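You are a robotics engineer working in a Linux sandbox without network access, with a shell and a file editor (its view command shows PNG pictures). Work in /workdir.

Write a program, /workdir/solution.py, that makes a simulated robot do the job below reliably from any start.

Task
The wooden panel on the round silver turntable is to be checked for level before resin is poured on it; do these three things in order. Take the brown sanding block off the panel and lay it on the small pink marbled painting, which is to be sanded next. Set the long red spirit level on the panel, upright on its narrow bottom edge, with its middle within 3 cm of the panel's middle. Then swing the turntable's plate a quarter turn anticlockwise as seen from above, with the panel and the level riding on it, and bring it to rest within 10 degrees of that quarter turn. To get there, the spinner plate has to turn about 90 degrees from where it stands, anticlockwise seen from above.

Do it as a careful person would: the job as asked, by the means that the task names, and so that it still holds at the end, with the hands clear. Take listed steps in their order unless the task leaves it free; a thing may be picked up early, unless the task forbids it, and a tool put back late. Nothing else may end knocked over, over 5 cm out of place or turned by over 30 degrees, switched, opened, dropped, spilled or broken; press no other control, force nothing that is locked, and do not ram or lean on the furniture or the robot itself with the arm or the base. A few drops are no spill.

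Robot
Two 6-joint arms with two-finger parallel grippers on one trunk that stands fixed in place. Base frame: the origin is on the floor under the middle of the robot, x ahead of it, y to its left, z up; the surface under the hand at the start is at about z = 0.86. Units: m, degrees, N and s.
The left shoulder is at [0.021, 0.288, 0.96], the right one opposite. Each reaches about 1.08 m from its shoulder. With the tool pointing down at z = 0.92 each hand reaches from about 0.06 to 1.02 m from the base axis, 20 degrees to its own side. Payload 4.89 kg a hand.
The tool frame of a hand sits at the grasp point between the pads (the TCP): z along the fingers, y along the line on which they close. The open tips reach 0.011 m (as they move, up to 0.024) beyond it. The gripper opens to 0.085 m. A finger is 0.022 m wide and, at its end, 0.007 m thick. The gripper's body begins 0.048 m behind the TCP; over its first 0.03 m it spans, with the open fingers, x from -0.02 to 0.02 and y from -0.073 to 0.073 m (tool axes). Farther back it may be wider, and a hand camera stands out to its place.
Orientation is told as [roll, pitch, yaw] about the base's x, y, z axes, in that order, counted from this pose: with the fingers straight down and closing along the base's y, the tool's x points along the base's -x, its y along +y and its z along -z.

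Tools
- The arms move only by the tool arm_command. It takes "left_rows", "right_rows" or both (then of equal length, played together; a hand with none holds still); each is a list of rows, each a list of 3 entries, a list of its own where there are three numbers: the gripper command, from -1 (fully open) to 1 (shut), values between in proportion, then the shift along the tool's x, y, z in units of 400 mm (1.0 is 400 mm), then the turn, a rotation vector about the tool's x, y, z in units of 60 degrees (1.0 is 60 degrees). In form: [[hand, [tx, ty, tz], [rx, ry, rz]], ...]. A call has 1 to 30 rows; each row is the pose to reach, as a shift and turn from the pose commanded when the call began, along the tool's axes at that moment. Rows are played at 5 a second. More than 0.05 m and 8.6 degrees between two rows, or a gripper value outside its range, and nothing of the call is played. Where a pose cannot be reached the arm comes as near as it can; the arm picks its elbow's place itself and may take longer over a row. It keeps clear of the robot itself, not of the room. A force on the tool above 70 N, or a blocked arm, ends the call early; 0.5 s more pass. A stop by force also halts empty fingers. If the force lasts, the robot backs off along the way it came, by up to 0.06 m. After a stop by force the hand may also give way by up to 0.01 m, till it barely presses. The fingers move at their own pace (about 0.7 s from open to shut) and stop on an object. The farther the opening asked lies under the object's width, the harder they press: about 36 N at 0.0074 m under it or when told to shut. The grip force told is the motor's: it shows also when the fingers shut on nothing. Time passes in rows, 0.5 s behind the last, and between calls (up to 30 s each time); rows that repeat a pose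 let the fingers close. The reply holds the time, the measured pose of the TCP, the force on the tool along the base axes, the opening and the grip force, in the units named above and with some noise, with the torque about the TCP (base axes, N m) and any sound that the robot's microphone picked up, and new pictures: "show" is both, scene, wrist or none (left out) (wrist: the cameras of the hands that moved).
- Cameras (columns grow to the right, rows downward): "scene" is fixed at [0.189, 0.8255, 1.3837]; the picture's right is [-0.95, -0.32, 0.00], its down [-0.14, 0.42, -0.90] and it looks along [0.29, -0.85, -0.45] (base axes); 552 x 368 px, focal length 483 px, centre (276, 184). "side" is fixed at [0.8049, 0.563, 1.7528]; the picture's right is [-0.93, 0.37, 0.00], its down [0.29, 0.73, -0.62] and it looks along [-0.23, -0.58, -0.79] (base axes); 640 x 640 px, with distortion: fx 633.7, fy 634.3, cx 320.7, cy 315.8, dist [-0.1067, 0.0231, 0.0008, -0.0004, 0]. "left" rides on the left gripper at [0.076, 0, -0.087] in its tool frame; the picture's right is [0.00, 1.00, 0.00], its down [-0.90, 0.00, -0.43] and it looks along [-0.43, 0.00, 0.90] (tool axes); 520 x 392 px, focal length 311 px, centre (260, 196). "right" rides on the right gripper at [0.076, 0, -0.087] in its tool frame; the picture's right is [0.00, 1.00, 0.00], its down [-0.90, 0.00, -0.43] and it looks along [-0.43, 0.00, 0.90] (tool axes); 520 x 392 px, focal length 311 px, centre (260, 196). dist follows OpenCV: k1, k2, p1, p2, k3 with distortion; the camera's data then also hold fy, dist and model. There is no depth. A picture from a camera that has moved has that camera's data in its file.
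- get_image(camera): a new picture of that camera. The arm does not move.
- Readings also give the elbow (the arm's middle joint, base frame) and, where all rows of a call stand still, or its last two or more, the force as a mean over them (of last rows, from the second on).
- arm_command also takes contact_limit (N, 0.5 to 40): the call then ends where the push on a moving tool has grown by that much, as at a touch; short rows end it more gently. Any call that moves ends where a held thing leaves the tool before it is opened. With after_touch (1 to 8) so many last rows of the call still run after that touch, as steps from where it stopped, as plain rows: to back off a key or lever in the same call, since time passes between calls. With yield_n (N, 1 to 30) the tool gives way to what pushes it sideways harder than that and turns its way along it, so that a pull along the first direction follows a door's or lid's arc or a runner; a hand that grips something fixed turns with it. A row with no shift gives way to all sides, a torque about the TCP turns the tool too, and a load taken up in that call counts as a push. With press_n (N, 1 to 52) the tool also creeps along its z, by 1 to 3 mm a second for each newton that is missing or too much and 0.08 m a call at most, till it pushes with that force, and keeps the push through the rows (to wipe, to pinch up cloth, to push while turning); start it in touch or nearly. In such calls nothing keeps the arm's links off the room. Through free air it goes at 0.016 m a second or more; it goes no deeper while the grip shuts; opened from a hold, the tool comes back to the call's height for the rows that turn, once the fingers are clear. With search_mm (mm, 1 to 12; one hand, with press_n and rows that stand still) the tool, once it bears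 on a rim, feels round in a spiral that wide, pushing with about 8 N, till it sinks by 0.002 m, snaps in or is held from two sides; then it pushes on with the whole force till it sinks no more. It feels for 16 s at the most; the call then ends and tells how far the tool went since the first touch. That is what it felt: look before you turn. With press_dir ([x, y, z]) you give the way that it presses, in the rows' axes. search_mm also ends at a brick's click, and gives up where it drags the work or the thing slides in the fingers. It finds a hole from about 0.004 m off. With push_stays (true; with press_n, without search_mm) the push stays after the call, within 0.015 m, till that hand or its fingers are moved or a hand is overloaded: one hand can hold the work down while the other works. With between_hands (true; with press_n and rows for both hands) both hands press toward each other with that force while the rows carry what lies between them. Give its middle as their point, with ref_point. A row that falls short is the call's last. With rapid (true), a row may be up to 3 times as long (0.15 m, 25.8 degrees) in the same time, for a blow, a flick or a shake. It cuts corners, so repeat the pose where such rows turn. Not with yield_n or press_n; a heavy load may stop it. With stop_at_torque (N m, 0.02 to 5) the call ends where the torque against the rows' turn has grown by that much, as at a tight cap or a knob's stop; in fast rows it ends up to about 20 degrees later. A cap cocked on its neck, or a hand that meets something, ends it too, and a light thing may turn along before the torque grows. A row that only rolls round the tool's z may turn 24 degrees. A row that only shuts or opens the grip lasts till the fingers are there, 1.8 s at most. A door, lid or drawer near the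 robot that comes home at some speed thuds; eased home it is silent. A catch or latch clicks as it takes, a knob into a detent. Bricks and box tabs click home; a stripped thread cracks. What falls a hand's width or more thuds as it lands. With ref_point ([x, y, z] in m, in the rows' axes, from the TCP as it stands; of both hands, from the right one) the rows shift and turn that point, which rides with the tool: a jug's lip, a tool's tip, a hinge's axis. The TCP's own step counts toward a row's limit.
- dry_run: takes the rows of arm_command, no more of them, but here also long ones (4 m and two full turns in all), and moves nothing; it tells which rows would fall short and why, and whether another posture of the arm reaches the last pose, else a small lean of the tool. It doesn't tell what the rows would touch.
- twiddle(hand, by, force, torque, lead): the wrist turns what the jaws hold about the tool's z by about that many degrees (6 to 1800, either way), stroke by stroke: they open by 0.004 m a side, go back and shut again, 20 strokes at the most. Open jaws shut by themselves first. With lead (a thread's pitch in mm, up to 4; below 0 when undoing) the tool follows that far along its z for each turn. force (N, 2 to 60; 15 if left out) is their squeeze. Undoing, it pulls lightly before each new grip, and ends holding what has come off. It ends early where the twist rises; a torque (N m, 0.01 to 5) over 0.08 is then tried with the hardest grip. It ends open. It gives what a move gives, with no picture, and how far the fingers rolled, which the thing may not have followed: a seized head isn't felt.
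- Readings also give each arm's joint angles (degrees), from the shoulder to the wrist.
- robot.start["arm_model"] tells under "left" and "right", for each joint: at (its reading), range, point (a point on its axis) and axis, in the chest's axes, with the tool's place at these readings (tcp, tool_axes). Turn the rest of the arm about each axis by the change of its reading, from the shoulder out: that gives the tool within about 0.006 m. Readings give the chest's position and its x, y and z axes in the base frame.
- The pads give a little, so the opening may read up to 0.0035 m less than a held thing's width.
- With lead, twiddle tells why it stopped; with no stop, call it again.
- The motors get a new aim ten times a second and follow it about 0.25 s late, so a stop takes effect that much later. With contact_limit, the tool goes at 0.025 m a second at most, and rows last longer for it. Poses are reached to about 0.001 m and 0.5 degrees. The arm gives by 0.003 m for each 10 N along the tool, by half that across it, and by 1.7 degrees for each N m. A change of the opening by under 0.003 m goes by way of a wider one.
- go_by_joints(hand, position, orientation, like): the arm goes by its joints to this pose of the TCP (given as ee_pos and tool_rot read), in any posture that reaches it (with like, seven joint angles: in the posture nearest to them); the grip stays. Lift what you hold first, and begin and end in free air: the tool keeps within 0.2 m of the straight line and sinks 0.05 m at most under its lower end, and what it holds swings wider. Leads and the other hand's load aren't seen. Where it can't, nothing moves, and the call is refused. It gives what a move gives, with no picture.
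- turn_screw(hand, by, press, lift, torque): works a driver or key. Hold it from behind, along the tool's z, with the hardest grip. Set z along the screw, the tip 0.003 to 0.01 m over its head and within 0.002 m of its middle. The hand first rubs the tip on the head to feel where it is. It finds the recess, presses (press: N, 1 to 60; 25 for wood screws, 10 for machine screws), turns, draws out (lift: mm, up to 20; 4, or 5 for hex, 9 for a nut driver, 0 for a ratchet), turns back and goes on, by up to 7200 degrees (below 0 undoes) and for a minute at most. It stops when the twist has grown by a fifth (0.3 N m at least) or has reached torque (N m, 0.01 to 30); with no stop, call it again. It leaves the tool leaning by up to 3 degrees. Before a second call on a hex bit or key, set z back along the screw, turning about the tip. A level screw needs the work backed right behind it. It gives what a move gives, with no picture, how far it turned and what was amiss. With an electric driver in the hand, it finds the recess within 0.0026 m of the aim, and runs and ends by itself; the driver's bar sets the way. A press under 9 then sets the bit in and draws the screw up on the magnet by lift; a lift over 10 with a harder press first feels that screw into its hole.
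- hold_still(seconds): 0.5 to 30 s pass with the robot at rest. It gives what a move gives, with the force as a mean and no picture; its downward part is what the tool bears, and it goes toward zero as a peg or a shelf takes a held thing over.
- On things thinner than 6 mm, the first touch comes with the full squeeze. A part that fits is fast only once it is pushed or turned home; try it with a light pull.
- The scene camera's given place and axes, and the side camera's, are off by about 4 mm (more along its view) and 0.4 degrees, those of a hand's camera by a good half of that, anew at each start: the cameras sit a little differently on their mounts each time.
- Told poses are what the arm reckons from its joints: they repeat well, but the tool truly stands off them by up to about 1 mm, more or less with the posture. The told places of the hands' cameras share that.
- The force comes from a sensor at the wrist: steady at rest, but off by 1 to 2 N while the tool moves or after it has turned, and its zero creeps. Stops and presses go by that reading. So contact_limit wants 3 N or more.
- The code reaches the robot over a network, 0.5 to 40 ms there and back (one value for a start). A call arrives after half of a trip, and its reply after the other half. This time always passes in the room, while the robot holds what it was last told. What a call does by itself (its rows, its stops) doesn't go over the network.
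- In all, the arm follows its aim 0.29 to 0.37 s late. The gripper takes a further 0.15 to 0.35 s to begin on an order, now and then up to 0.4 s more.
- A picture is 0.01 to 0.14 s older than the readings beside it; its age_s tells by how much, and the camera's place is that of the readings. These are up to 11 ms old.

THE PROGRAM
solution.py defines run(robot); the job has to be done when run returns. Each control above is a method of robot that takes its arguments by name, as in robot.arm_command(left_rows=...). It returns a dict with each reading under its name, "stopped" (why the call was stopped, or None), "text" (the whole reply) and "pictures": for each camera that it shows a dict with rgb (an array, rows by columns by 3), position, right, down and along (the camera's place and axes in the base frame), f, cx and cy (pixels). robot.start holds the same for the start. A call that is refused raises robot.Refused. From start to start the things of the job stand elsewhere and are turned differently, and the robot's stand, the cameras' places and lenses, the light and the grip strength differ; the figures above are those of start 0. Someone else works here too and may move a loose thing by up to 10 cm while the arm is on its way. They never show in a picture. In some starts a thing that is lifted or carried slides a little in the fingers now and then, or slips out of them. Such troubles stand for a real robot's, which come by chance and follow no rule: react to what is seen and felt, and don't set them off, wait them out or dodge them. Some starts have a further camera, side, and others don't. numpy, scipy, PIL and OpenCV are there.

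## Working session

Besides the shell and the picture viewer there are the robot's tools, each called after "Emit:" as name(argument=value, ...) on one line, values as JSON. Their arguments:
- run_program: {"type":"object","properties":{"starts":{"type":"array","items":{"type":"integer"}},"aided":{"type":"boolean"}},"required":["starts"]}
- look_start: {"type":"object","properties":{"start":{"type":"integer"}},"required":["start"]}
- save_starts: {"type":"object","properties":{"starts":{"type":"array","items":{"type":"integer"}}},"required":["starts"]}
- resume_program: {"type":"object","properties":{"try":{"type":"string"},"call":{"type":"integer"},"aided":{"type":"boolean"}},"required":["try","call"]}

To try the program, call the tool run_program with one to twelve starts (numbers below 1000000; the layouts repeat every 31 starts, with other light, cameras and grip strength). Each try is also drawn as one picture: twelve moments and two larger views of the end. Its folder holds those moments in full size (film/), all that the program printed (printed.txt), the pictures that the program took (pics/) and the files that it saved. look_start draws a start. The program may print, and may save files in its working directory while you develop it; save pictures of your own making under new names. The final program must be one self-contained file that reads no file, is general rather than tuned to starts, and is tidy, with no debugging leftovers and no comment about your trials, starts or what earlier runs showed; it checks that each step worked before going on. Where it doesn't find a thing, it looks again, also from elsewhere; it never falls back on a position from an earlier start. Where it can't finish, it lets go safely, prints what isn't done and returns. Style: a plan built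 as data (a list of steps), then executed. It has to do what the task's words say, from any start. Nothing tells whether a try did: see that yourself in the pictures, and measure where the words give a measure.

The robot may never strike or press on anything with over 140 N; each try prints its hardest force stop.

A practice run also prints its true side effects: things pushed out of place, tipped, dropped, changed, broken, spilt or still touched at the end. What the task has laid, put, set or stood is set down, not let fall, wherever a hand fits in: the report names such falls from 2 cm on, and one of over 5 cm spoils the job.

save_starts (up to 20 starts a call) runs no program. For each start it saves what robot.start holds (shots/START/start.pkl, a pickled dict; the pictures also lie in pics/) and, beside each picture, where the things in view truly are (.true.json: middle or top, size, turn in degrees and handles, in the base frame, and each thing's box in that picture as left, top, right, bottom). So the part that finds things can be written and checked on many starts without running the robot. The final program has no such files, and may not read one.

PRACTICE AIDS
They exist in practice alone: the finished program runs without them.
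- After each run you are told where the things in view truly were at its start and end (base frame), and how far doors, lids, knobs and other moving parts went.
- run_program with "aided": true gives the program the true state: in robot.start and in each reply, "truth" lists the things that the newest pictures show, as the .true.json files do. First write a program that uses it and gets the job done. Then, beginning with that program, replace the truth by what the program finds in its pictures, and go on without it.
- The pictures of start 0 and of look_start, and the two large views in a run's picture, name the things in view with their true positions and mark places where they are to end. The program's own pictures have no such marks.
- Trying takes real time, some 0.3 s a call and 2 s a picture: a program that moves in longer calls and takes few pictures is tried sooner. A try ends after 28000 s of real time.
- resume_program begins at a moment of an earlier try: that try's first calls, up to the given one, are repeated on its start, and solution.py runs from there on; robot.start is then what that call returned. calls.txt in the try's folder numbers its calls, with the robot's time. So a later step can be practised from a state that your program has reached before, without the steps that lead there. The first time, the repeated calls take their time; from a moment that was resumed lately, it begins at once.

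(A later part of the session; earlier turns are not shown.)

View /workdir/dev/v.png

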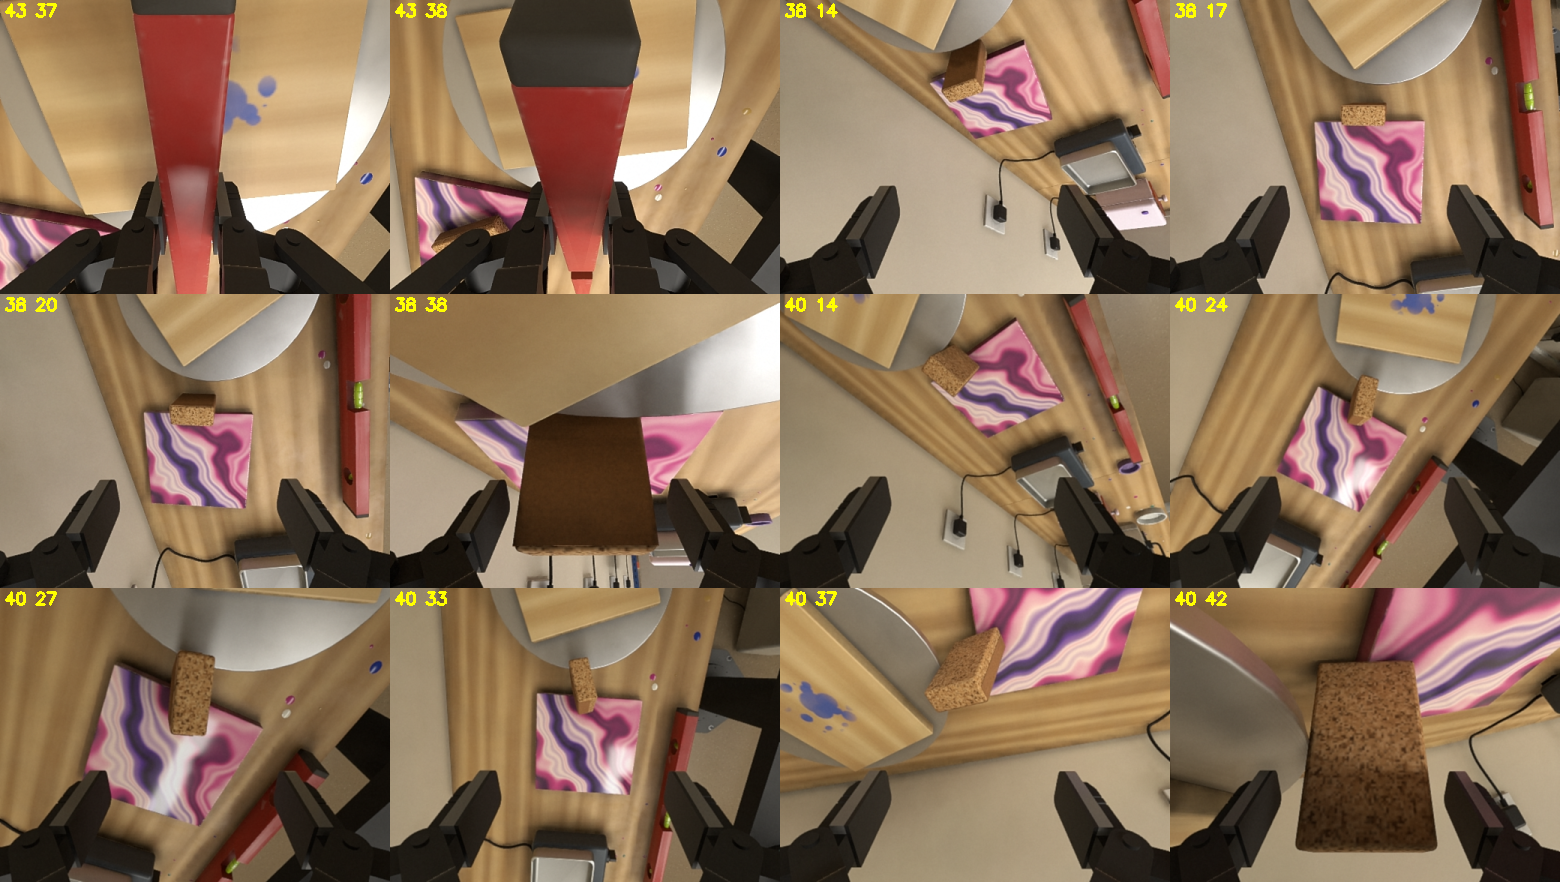

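```bash
cd /workdir && ls && wc -l src/*.py dev/*.py && cat src/a_see.py
```

```text
bak
dev
pics
runs
shots
solution.py
src
start0
  386 src/a_see.py
  179 src/b_move.py
  512 src/c_job.py
   24 dev/cstat.py
  197 dev/e1.py
   21 dev/e2.py
    4 dev/e3.py
   16 dev/e4.py
   17 dev/e5.py
   34 dev/e6.py
   10 dev/ed.py
   24 dev/ev.py
   94 dev/exp1.py
   24 dev/fault.py
   55 dev/hooks.py
   33 dev/lab.py
   13 dev/mont.py
   14 dev/moved.py
   23 dev/rect.py
   27 dev/replay.py
    7 dev/show.py
   15 dev/summ.py
   40 dev/t1.py
   10 dev/t2.py
   10 dev/t3.py
   11 dev/t4.py
    9 dev/t5.py
   19 dev/t6.py
   15 dev/t7.py
   19 dev/vw.py
 1862 total
"""Lay the sanding block on the painting, stand the level on the panel, swing the plate a quarter turn.

Things are found by fitting the outlines of their shapes to pictures of the hand cameras.
The right hand does the work; the left one only helps to right a thing that has toppled.
The plan is the list PLAN at the end of the file. Units: m, degrees, N, s.
"""
import itertools
from collections import namedtuple
from contextlib import suppress
from dataclasses import dataclass

import cv2
import numpy as np
from scipy.spatial.transform import Rotation

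# ---------------------------------------------------------------- geometry

X, Y, Z = np.eye(3)


def turn(axis, degrees):
    return Rotation.from_rotvec(np.multiply(axis, degrees), degrees=True).as_matrix()


def wrap(angle, period=360.0, middle=0.0):
    """The angle that equals this one up to whole periods and lies nearest to middle."""
    return (angle - middle + period / 2) % period - period / 2 + middle


def bearing(vector):
    return float(np.degrees(np.arctan2(vector[1], vector[0])))


def across(a, b):
    """Horizontal distance between two points."""
    return float(np.hypot(a[0] - b[0], a[1] - b[1]))


class Pose:
    """A place p and axes R (as columns)."""

    def __init__(self, p, R=np.eye(3)):
        self.p = np.array(p, float)
        self.R = np.array(R, float)

    def __matmul__(self, other):
        return Pose(self.p + self.R @ other.p, self.R @ other.R)

    def inverse(self):
        return Pose(-self.R.T @ self.p, self.R.T)

    def apply(self, points):
        return points @ self.R.T + self.p

    def shifted(self, shift):
        return Pose(self.p + shift, self.R)

    def at_height(self, z):
        return Pose([self.p[0], self.p[1], z], self.R)

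    def turned(self, R):
        """Turned in place, about its own axes."""
        return Pose(self.p, self.R @ R)

    def swung(self, pivot, degrees):
        """Carried round an upright axis."""
        return Pose(pivot, turn(Z, degrees)) @ self.shifted(-pivot)

    def distance(self, other):
        return float(np.linalg.norm(self.p - other.p))

    def angle(self, other):
        return float(np.degrees(Rotation.from_matrix(self.R.T @ other.R).magnitude()))

    @property
    def yaw(self):
        return bearing(self.R[:, 0])

    @property
    def tilt(self):
        return float(np.degrees(np.arccos(np.clip(self.R[2, 2], -1, 1))))


def box(size, middle=(0, 0, 0)):
    """Points on the long edges of a box."""
    return np.array(list(itertools.product(np.linspace(-0.5, 0.5, 21), (-0.5, 0.5), (-0.5, 0.5)))) * size + middle


def bevelled(size, bevel):
    """Points on a box whose edges are cut off."""
    return np.vstack([box(size - 2 * bevel * (1 - axis)) for axis in (X, Y, Z)])


def disc(size):
    """Points on the two rims of a disc."""
    angles = np.radians(np.arange(0, 360, 5))
    return np.array([[np.cos(a), np.sin(a), z] for a in angles for z in (-1, 1)]) * size / 2


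# ---------------------------------------------------------------- the things

BENCH_Z = 0.86
TURNTABLE_HEIGHT = 0.064


@dataclass(eq=False)
class Thing:
    """A rigid thing: x is its length, y its width, z its height."""
    name: str
    look: str                   # what tells it from its surroundings
    size: tuple
    parts: list                 # the convex shapes that have this look
    rests: tuple                # heights above the bench at which its underside can lie flat
    yaws: range                 # headings at which to search for it
    toppled: tuple = ()         # turns onto the other faces on which it may land
    web: tuple = ((0, 0, 0), (0, 0, 0))      # size and middle of what joins the parts, where they have no outline

    def extent(self, pose, direction):
        return float(np.abs(direction @ pose.R) @ self.size)

    def underside(self, pose):
        """Height of its lowest corner."""
        return pose.p[2] - self.extent(pose, Z) / 2

    def resting(self, pose, height):
        """The pose, raised or lowered till the lowest corner is at this height."""
        return pose.at_height(height + self.extent(pose, Z) / 2)

    def distances(self, pose, points):
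        """How far points lie outside its box; below zero inside."""
        beyond = np.abs(pose.inverse().apply(points)) - np.divide(self.size, 2)
        return np.linalg.norm(np.maximum(beyond, 0), axis=-1) + np.minimum(beyond.max(axis=-1), 0)


PLATE_SIZE = (0.28, 0.28, 0.012)
PANEL_SIZE = (0.2, 0.15, 0.018)
PAINTING_SIZE = (0.2, 0.2, 0.018)
BLOCK_SIZE = (0.11, 0.062, 0.03)
LEVEL_SIZE = (0.45, 0.022, 0.052)
SURFACES = (0.0, PAINTING_SIZE[2], TURNTABLE_HEIGHT, TURNTABLE_HEIGHT + PANEL_SIZE[2])

PLATE = Thing("plate", "silver", PLATE_SIZE, [disc(PLATE_SIZE)], (TURNTABLE_HEIGHT - PLATE_SIZE[2],), range(1))
PANEL = Thing("panel", "wood", PANEL_SIZE, [box(PANEL_SIZE)], (TURNTABLE_HEIGHT,), range(0, 180, 6))
PAINTING = Thing("painting", "pink", PAINTING_SIZE, [box(PAINTING_SIZE)], (0.0,), range(0, 90, 6))
BLOCK = Thing("sanding block", "cork", BLOCK_SIZE, [bevelled(BLOCK_SIZE, 0.003)],
              SURFACES, range(0, 180, 10), (turn(X, 90), turn(Y, 90)))
LEVEL = Thing("spirit level", "red", LEVEL_SIZE, [box((0.195, 0.022, 0.052), (x, 0, 0)) for x in (-0.121, 0.121)],
              SURFACES, range(0, 180, 3), (turn(X, 90),), web=((0.05, 0.03, 0.04), (0, 0, -0.014)))
VIAL = box((0.028, 0.004, 0.004), (0, 0, 0.015))     # in the notch at the middle of the level's top edge

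# ---------------------------------------------------------------- seeing

SPOT_SPACING = 0.003            # along an outline
GOOD_FIT = 0.58                 # share of the visible outline on edges at which a thing counts as found,
FAIR_FIT = 0.45                 # as still where it was,
FAINT_FIT = 0.3                 # or as worth a closer look

Fit = namedtuple("Fit", "pose score")


def tip_reach(opening):
    """How far the finger tips stand beyond the TCP at this opening."""
    return 0.024 - 0.013 * (max(opening, 0.0) / 0.085) ** 2.6


def finger_parts(opening):
    """The fingers as convex shapes in the tool's frame."""
    half, tip = opening / 2, tip_reach(opening)
    sections = [(0.012, half, half + 0.008, tip), (0.014, half, half + 0.022, tip - 0.036),
                (0.02, half - 0.004, half + 0.03, tip - 0.04), (0.02, 0.0, 0.075, -0.055)]
    return [np.array([[x, side * y, z] for wide, inner, outer, z in pair for x in (-wide, wide) for y in (inner, outer)])
            for side in (-1, 1) for pair in zip(sections, sections[1:])]


def ramp(values, low, high):
    return np.clip((values - low) / (high - low), 0, 1)


def chroma(rgb):
    """Redness and blueness against green, free of brightness."""
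    logs = np.log(cv2.GaussianBlur(rgb.astype(np.float32), (0, 0), 0.7) + 4)
    return logs[..., 0] - logs[..., 1], logs[..., 2] - logs[..., 1]


def wood_chroma(rgb):
    """The colour of the bench, against which a camera's colour cast is taken out."""
    red, blue = chroma(rgb)
    wood = (blue < -0.12) & (red > 0.08) & (red < 0.45)
    if wood.mean() < 0.05:
        return 0.24, -0.4
    wood &= blue < np.percentile(blue[wood], 15) + 0.12
    return float(np.median(red[wood])), float(np.median(blue[wood]))


class View:
    """A picture of a hand camera, as maps from 0 to 1 of each look; NaN where fingers or level are in the way."""

    def __init__(self, picture, wood, tool, opening):
        self.origin = np.array(picture["position"])
        self.axes = np.array([picture["right"], picture["down"], picture["along"]])
        self.focal = picture["f"]
        self.centre = np.array([picture["cx"], picture["cy"]]) - 0.5
        self.maps = {name: values.astype(np.float32) for name, values in self.looks(picture["rgb"], wood).items()}
        self.hide(finger_parts(opening), tool)

    @staticmethod
    def looks(rgb, wood):
        red, blue = chroma(rgb)
        red, blue = red - wood[0], blue - wood[1]
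        magenta = red + 0.55 * blue
        woody = ramp(blue, 0.2, 0.08)
        scarlet = ramp(red, 0.12, 0.42) * ramp(blue, 0.5, 0.42)
        shade = cv2.GaussianBlur(np.log(rgb.astype(np.float32).mean(axis=2) + 8), (0, 0), 0.6)
        speckle = np.sqrt(np.maximum(cv2.cornerMinEigenVal(shade, 5), 0))
        speckle = cv2.morphologyEx(speckle, cv2.MORPH_CLOSE, np.ones((7, 7), np.uint8))
        speckle = cv2.erode(speckle, np.ones((5, 5), np.uint8))
        grain = float(np.median(speckle))
        cork = np.maximum(ramp(speckle, grain + 0.008, grain + 0.028), ramp(magenta, 0.04, 0.07))
        uncovered = np.where(scarlet < 0.5, 1, np.nan)
        return {"wood": uncovered * woody,
                "silver": uncovered * (1 - woody) * ramp(np.abs(magenta), 0.11, 0.06),
                "pink": uncovered * ramp(magenta, 0.04, 0.09) * ramp(blue, 0.15, 0.33),
                "cork": cork * woody * ramp(np.abs(red), 0.3, 0.2),
                "red": np.maximum(scarlet, 0.45 * ramp(magenta, 0.06, 0.14)),
                "green": ramp(magenta, -0.1, -0.25) * ramp(blue, 0.3, 0.2)}

    def hide(self, parts, pose):
        """Mark as unseen what lies behind these convex shapes."""
        mask = np.zeros(self.maps["wood"].shape, np.uint8)
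        for part in parts:
            pixels, depth = self.project(pose.apply(part))
            if np.any(depth > 0.02):
                cv2.fillConvexPoly(mask, cv2.convexHull(pixels[depth > 0.02].astype(np.int32)), 1)
        hidden = cv2.dilate(mask, np.ones((9, 9), np.uint8)) > 0
        for values in self.maps.values():
            values[hidden] = np.nan

    def project(self, points):
        """Pixels and depths of points."""
        local = (points - self.origin) @ self.axes.T
        return self.centre + self.focal * local[..., :2] / np.maximum(local[..., 2:], 0.005), local[..., 2]

    def pixels_per_mm(self, point):
        return 0.001 * self.focal / max(np.linalg.norm(point - self.origin), 0.08)

    def sample(self, look, pixels):
        return cv2.remap(self.maps[look], pixels.astype(np.float32), None, cv2.INTER_LINEAR,
                         borderMode=cv2.BORDER_CONSTANT, borderValue=np.nan)

    def outline(self, points, pose):
        """Spots on the outline of a convex shape, in its own frame, and the outward normals in the picture."""
        pixels, depth = self.project(pose.apply(points))
        points, pixels = points[depth > 0.02], pixels[depth > 0.02]
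        if len(points) < 4:
            return np.zeros((0, 3)), np.zeros((0, 2))
        hull = cv2.convexHull(pixels.astype(np.float32), returnPoints=False).ravel()
        hull = np.append(hull, hull[0])
        run = np.append(0, np.cumsum(np.linalg.norm(np.diff(points[hull], axis=0), axis=1)))
        stations = np.arange(SPOT_SPACING / 2, run[-1], SPOT_SPACING)
        spots = np.stack([np.interp(stations, run, column) for column in points[hull].T], axis=1)
        sides = np.diff(pixels[hull], axis=0)[np.searchsorted(run, stations) - 1]
        normals = sides[:, ::-1] * (1, -1) / (np.linalg.norm(sides, axis=1, keepdims=True) + 1e-9)
        return spots, normals

    def edges(self, thing, part, pose, span):
        """For the visible spots of a part's outline: how many pixels farther out its edge is, and how clear."""
        spots, normals = self.outline(part, pose)
        if not len(spots):
            return spots, normals, np.zeros(0), np.zeros(0)
        pixels, _ = self.project(pose.apply(spots))
        ruler = np.arange(-span - 3, span + 4)
        profile = self.sample(thing.look, pixels[:, None] + ruler[None, :, None] * normals[:, None])
        windows = np.lib.stride_tricks.sliding_window_view(profile, 7, axis=1)
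        drop = windows @ np.array([0.25, 0.35, 0.4, 0, -0.4, -0.35, -0.25])
        seen = ~np.isnan(drop[:, span]) & np.any(2 * np.abs(spots - thing.web[1]) > thing.web[0], axis=1)
        drop, ruler = np.nan_to_num(drop[seen]), ruler[3:-3]
        best = np.argmax(drop * (1 - 0.3 * np.abs(ruler) / span), axis=1)
        peak = drop[np.arange(len(drop)), best]
        near = np.maximum(drop - 0.6 * peak[:, None], 1e-9) * (np.abs(ruler - ruler[best, None]) <= 2)
        return spots[seen], normals[seen], near @ ruler / near.sum(axis=1), ramp(peak, 0.2, 0.45)


def spot(thing, views, underside):
    """Rough pose of a thing that lies flat at this height, or None where the views show nothing like it."""
    cell = 0.005
    x, y = np.meshgrid(np.arange(0.15, 1.1, cell), np.arange(-0.8, 0.8, cell))
    plane = np.stack([x, y, np.full_like(x, underside + thing.size[2] * 0.75)], axis=-1)
    points = np.vstack(thing.parts)
    layers = np.array([view.sample(thing.look, view.project(plane)[0]) for view in views]) - 0.5
    chart = (np.nansum(layers, axis=0) / np.maximum((~np.isnan(layers)).sum(axis=0), 1)).astype(np.float32)
    half = int(np.linalg.norm(points, axis=1).max() / cell) + 7
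    best = Fit(None, 0.2)
    for yaw in thing.yaws:
        shape = np.zeros((2 * half + 1,) * 2, np.uint8)
        corners = (points @ turn(Z, yaw).T)[:, :2] / cell + half
        cv2.fillConvexPoly(shape, cv2.convexHull(np.round(corners * 16).astype(np.int32)), 1, shift=4)
        inward = cv2.distanceTransform(shape, cv2.DIST_L2, 3)
        outward = cv2.distanceTransform(1 - shape, cv2.DIST_L2, 3)
        inside, outside = (inward > 1) & (inward < 5), (outward > 1) & (outward < 4)
        filled = cv2.filter2D(chart, -1, inside / inside.sum(), borderType=cv2.BORDER_CONSTANT)
        bounded = cv2.filter2D(-chart, -1, outside / outside.sum(), borderType=cv2.BORDER_CONSTANT)
        scores = filled + bounded - 0.5 * np.abs(filled - bounded)
        at = np.unravel_index(np.argmax(scores), scores.shape)
        if scores[at] > best.score:
            best = Fit(Pose([x[at], y[at], underside + thing.size[2] / 2], turn(Z, yaw)), scores[at])
    return best.pose


def agreement(thing, pose, views, shown):
    """Share of a thing's visible outline that lies on edges; at least the share shown of it has to be visible."""
    found = [view.edges(thing, part, pose, 6)[2:] for view in views for part in thing.parts]
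    offset, weight = (np.concatenate(column) for column in zip(*found))
    slack = 1.0 + 0.8 * views[0].pixels_per_mm(pose.p)
    whole = len(views) * 2 * (thing.size[0] + thing.size[1]) / SPOT_SPACING
    return float(np.sum(weight * np.exp(-0.5 * (offset / slack) ** 2)) / max(len(offset), shown * whole, 30))


def vial_seen(pose, views):
    """How green the views are, from 0 to 1, where a level in this pose has its vial; NaN where they don't show it."""
    green = np.concatenate([view.sample("green", view.project(pose.apply(VIAL))[0][None])[0] for view in views])
    return float(np.nanmean(green)) if np.mean(np.isnan(green)) < 0.7 else np.nan


def vial_side_up(pose, views):
    """Of the two poses with one outline, the one whose z points to the vial's edge; a hidden vial faces away."""
    both = [pose, pose.turned(turn(X, 180))]
    green = np.nan_to_num([vial_seen(either, views) for either in both])
    away = pose.p - np.mean([view.origin for view in views], axis=0)
    return both[np.argmax(green if green.max() > 0.25 else [either.R[:, 2] @ away for either in both])]


def refine(thing, pose, views, axes=(Z,), shown=0.0):
    """Shift a pose, and turn it about these axes, till its outline lies on the edges in the views."""
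    units = np.array([[*0.001 * way, 0, 0, 0] for way in (X, Y, Z)] + [[0, 0, 0, *0.5 * axis] for axis in axes])

    def nudged(by):
        return Pose(pose.p + by[:3], turn(by[3:], 1) @ pose.R)

    for reach_mm in (24, 18, 12, 8, 5, 3, 3):
        span = max(4, round(reach_mm * views[0].pixels_per_mm(pose.p)))
        nudges = [nudged(unit) for unit in units]
        found = []
        for view, part in itertools.product(views, thing.parts):
            spots, normals, offset, weight = view.edges(thing, part, pose, span)
            pixels = view.project(pose.apply(spots))[0]
            slopes = [np.sum((view.project(other.apply(spots))[0] - pixels) * normals, axis=1) for other in nudges]
            found.append((np.transpose(slopes), offset, weight))
        slopes, offset, weight = (np.concatenate(column) for column in zip(*found))
        step = np.zeros(len(units))
        for scale in (span, span / 2, span / 4):
            weighted = slopes.T * weight / (1 + ((offset - slopes @ step) / scale) ** 2)
            step = np.linalg.solve(weighted @ slopes + 0.05 * np.eye(len(units)), weighted @ offset)
        pose = nudged(np.clip(step, -25, 25) @ units)
    return Fit(pose, agreement(thing, pose, views, shown))


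def best_of(fits):
    return max(fits, key=lambda fit: fit.score, default=Fit(None, 0.0))


def best_from(starts, thing, views, axes):
    """The best fit from several starts; as long edges fit anywhere along their line, others along it are tried too."""
    fit = best_of(refine(thing, start, views, axes, 0.5) for start in starts)
    slid = [fit.pose @ Pose(share * thing.size[0] * X) for share in (-0.16, -0.08, 0.08, 0.16) if starts]
    return best_of([fit] + [refine(thing, start, views, axes, 0.5) for start in slid])


def measure(thing, views, bench, hints=()):
    """The pose that best explains views from several places: flat on a face, or else leaning on something."""
    guesses = [guess for rest in thing.rests if views and (guess := spot(thing, views, bench + rest))]
    starts = guesses + [guess.turned(face) for guess in guesses for face in thing.toppled]
    starts += [hint for hint in hints if views and hint.tilt < 1]
    flat = best_from(starts, thing, views, (Z,))
    fit = flat
    if thing.toppled and guesses:
        starts = [flat.pose]
        if flat.score < 0.8:
            slants = [turn(Y, pitch) @ turn(X, roll) for roll in (0, 90) for pitch in (0, 12, -12)]
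            if thing is BLOCK:
                slants += [turn(axis, angle) for axis in (X, Y) for angle in (40, -40)]
            starts += [guess.turned(slant) for guess in guesses for slant in slants] + list(hints)
        leaning = best_from(starts, thing, views, (X, Y, Z))
        rests = any(abs(thing.underside(flat.pose) - bench - rest) < 0.007 for rest in thing.rests)
        if leaning.score > flat.score + (0.15 if rests and flat.score > GOOD_FIT else 0.03):
            fit = leaning
    return Fit(vial_side_up(fit.pose, views), fit.score) if thing is LEVEL and fit.pose else fit
```

```bash
cd /workdir && cat src/b_move.py
```

```text
# ---------------------------------------------------------------- moving

DOWN = np.diag([-1.0, 1.0, -1.0])
WIDE_OPEN = 0.085
ROWS_PER_SECOND = 5
MOST_ROWS = 29


class Trouble(Exception):
    """Something did not go as it should; the step can be tried again."""


def pointing(yaw, lean=0.0):
    """Tool axes: the fingers point down and by lean toward the heading yaw; the camera is behind them."""
    return turn(Z, yaw) @ turn(Y, -lean) @ DOWN


def between(start, end, shares):
    """Tool poses on the straight way from start to end; the wrist never winds through its back."""
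    angles = [Rotation.from_matrix(pose.R @ DOWN).as_euler("xyz") for pose in (start, end)]
    return [Pose(start.p + share * (end.p - start.p),
                 Rotation.from_euler("xyz", angles[0] + share * (angles[1] - angles[0])).as_matrix() @ DOWN)
            for share in shares]


def eased(count):
    """Shares of a way that begins and ends gently."""
    shares = np.arange(1, count + 1) / count
    return shares * shares * (3 - 2 * shares)


class Hand:
    """One arm with its gripper and its camera."""

    def __init__(self, robot, side):
        self.robot = robot
        self.side = side
        self.readings = robot.start
        self.asked_opening = WIDE_OPEN
        self.wood = wood_chroma(robot.start["pictures"][side]["rgb"])
        self.shoulder = np.add(robot.start["chest position"], robot.start["arm_model"][side]["point"][0])

    @property
    def pose(self):
        turned = Rotation.from_euler("xyz", self.readings[self.side + "_tool_rot"], degrees=True)
        return Pose(self.readings[self.side + "_ee_pos"], turned.as_matrix() @ DOWN)

    @property
    def opening(self):
        return self.readings[self.side + "_width"]

    def look(self):
        picture = self.robot.get_image(camera=self.side)["pictures"][self.side]
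        return View(picture, self.wood, self.pose, self.opening)

    def rows(self, poses):
        grip = float(np.clip(1 - 2 * self.asked_opening / WIDE_OPEN, -1, 1))
        steps = [self.pose.inverse() @ pose for pose in poses]
        return {self.side + "_rows": [[grip, (step.p / 0.4).tolist(),
                                       (Rotation.from_matrix(step.R).as_rotvec(degrees=True) / 60).tolist()]
                                      for step in steps]}

    def can_reach(self, *poses):
        way = between(self.pose, poses[0], (0.5,)) + list(poses)
        return "would fall short" not in self.robot.dry_run(**self.rows(way))["text"]

    def play(self, poses, **options):
        """Play one call; tells why it stopped early, or None."""
        self.readings = self.robot.arm_command(**self.rows(poses), **options)
        return self.readings["stopped"]

    def fingers(self, opening):
        self.asked_opening = min(opening, WIDE_OPEN)
        self.play([self.pose] * 2)

    def move(self, goal, speed=0.16, spin=28.0):
        """Go straight to a pose through free air."""
        start = self.pose
        halfway = between(start, goal, (0.5,))[0]
        seconds = max(start.distance(goal) / speed, 2 * start.angle(halfway) / spin, 0.6)
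        count = int(np.ceil(seconds * ROWS_PER_SECOND)) + 1
        if count > MOST_ROWS:
            self.move(halfway, speed, spin)
            self.move(goal, speed, spin)
            return
        stopped = self.play(between(start, goal, eased(count)) + [goal])
        if stopped or self.pose.distance(goal) > 0.012 or self.pose.angle(goal) > 4:
            raise Trouble(stopped or f"the {self.side} hand fell short")

    def feel(self, goal, limit, speed=0.025):
        """Go straight to a pose, but stop at a touch; tells whether there was one."""
        count = min(int(self.pose.distance(goal) / speed * ROWS_PER_SECOND) + 2, MOST_ROWS)
        return bool(self.play(between(self.pose, goal, np.arange(1, count + 1) / count), contact_limit=limit))

    def back_off(self, distance):
        self.move(self.pose @ Pose(-distance * Z), speed=0.08)

    def above(self, pose, height):
        """The pose raised to a height; at full stretch, also drawn toward the shoulder."""
        raised = pose.at_height(height)
        if self.can_reach(raised):
            return raised
        return raised.shifted(0.6 * (height - pose.p[2]) * turn(Z, bearing(self.shoulder - pose.p)) @ X)

    def rise(self, height):
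        if self.pose.p[2] < height - 0.02:
            self.move(self.above(self.pose, height))

    def travel(self, goal, height):
        """Go to a pose by a way that keeps above a height."""
        self.rise(height)
        if goal.p[2] < height - 0.02:
            self.move(self.above(goal, height))
        self.move(goal)


class Load:
    """A thing in a hand's fingers, watched by that hand's camera."""

    def __init__(self, hand, thing, pose):
        self.hand = hand
        self.thing = thing
        self.origin = pose
        self.first_seat = self.seat = hand.pose.inverse() @ pose
        self.width = thing.size[np.argmax(np.abs(self.seat.R[1]))]
        self.check_grip()
        error = refine(thing, pose, [hand.look()], ()).pose.p - pose.p
        self.camera_error = np.clip(hand.pose.R.T @ error, -0.006, 0.006)

    @property
    def pose(self):
        return self.hand.pose @ self.seat

    @property
    def slide(self):
        return self.seat.distance(self.first_seat)

    def check_grip(self):
        if abs(self.hand.opening - self.width) > 0.005:
            raise Trouble(f"the {self.thing.name} is not in the fingers")

    def tool_for(self, pose):
        return pose @ self.seat.inverse()

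    def watch(self):
        """See how the thing sits in the fingers now. Gives the view of what lies around it."""
        self.check_grip()
        view, tool = self.hand.look(), self.hand.pose
        expected = tool @ self.seat.shifted(self.camera_error)
        fit = best_of(refine(self.thing, expected.shifted(-sag * Z), [view], ()) for sag in (0, 0.012, 0.024))
        pitched = refine(self.thing, fit.pose, [view], (tool.R[:, 1],))
        end_dip = np.radians(pitched.pose.angle(fit.pose)) * self.thing.size[0] / 2
        if end_dip > 0.012 and pitched.score > fit.score:
            fit = pitched
        if fit.score > FAIR_FIT and fit.pose.distance(expected) < 0.05:
            self.seat = (tool.inverse() @ fit.pose).shifted(-self.camera_error)
        view.hide([box(self.thing.size)], tool @ self.seat.shifted(self.camera_error))
        return view

    def carry(self, pose):
        self.hand.move(self.tool_for(pose), speed=0.1, spin=24.0)
        return self.watch()

    def lower(self, pose):
        """Lower the thing toward a pose till something bears it; tells whether that was at the pose's height."""
        for slack in (0.008, 0.008, 0.011, 0.014, 0.018):
            near = self.pose.p[2] - pose.p[2] < 0.02
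            aim = pose.shifted(-0.012 * Z if near else 0.012 * Z)
            touched = self.hand.feel(self.tool_for(aim), limit=5, speed=0.01 if near else 0.025)
            self.watch()
            if touched and self.pose.p[2] < pose.p[2] + slack:
                return self.pose.p[2] > pose.p[2] - 0.012
        return False

    def release(self):
        self.hand.fingers(self.width + 0.018)
        self.hand.back_off(0.07)
```

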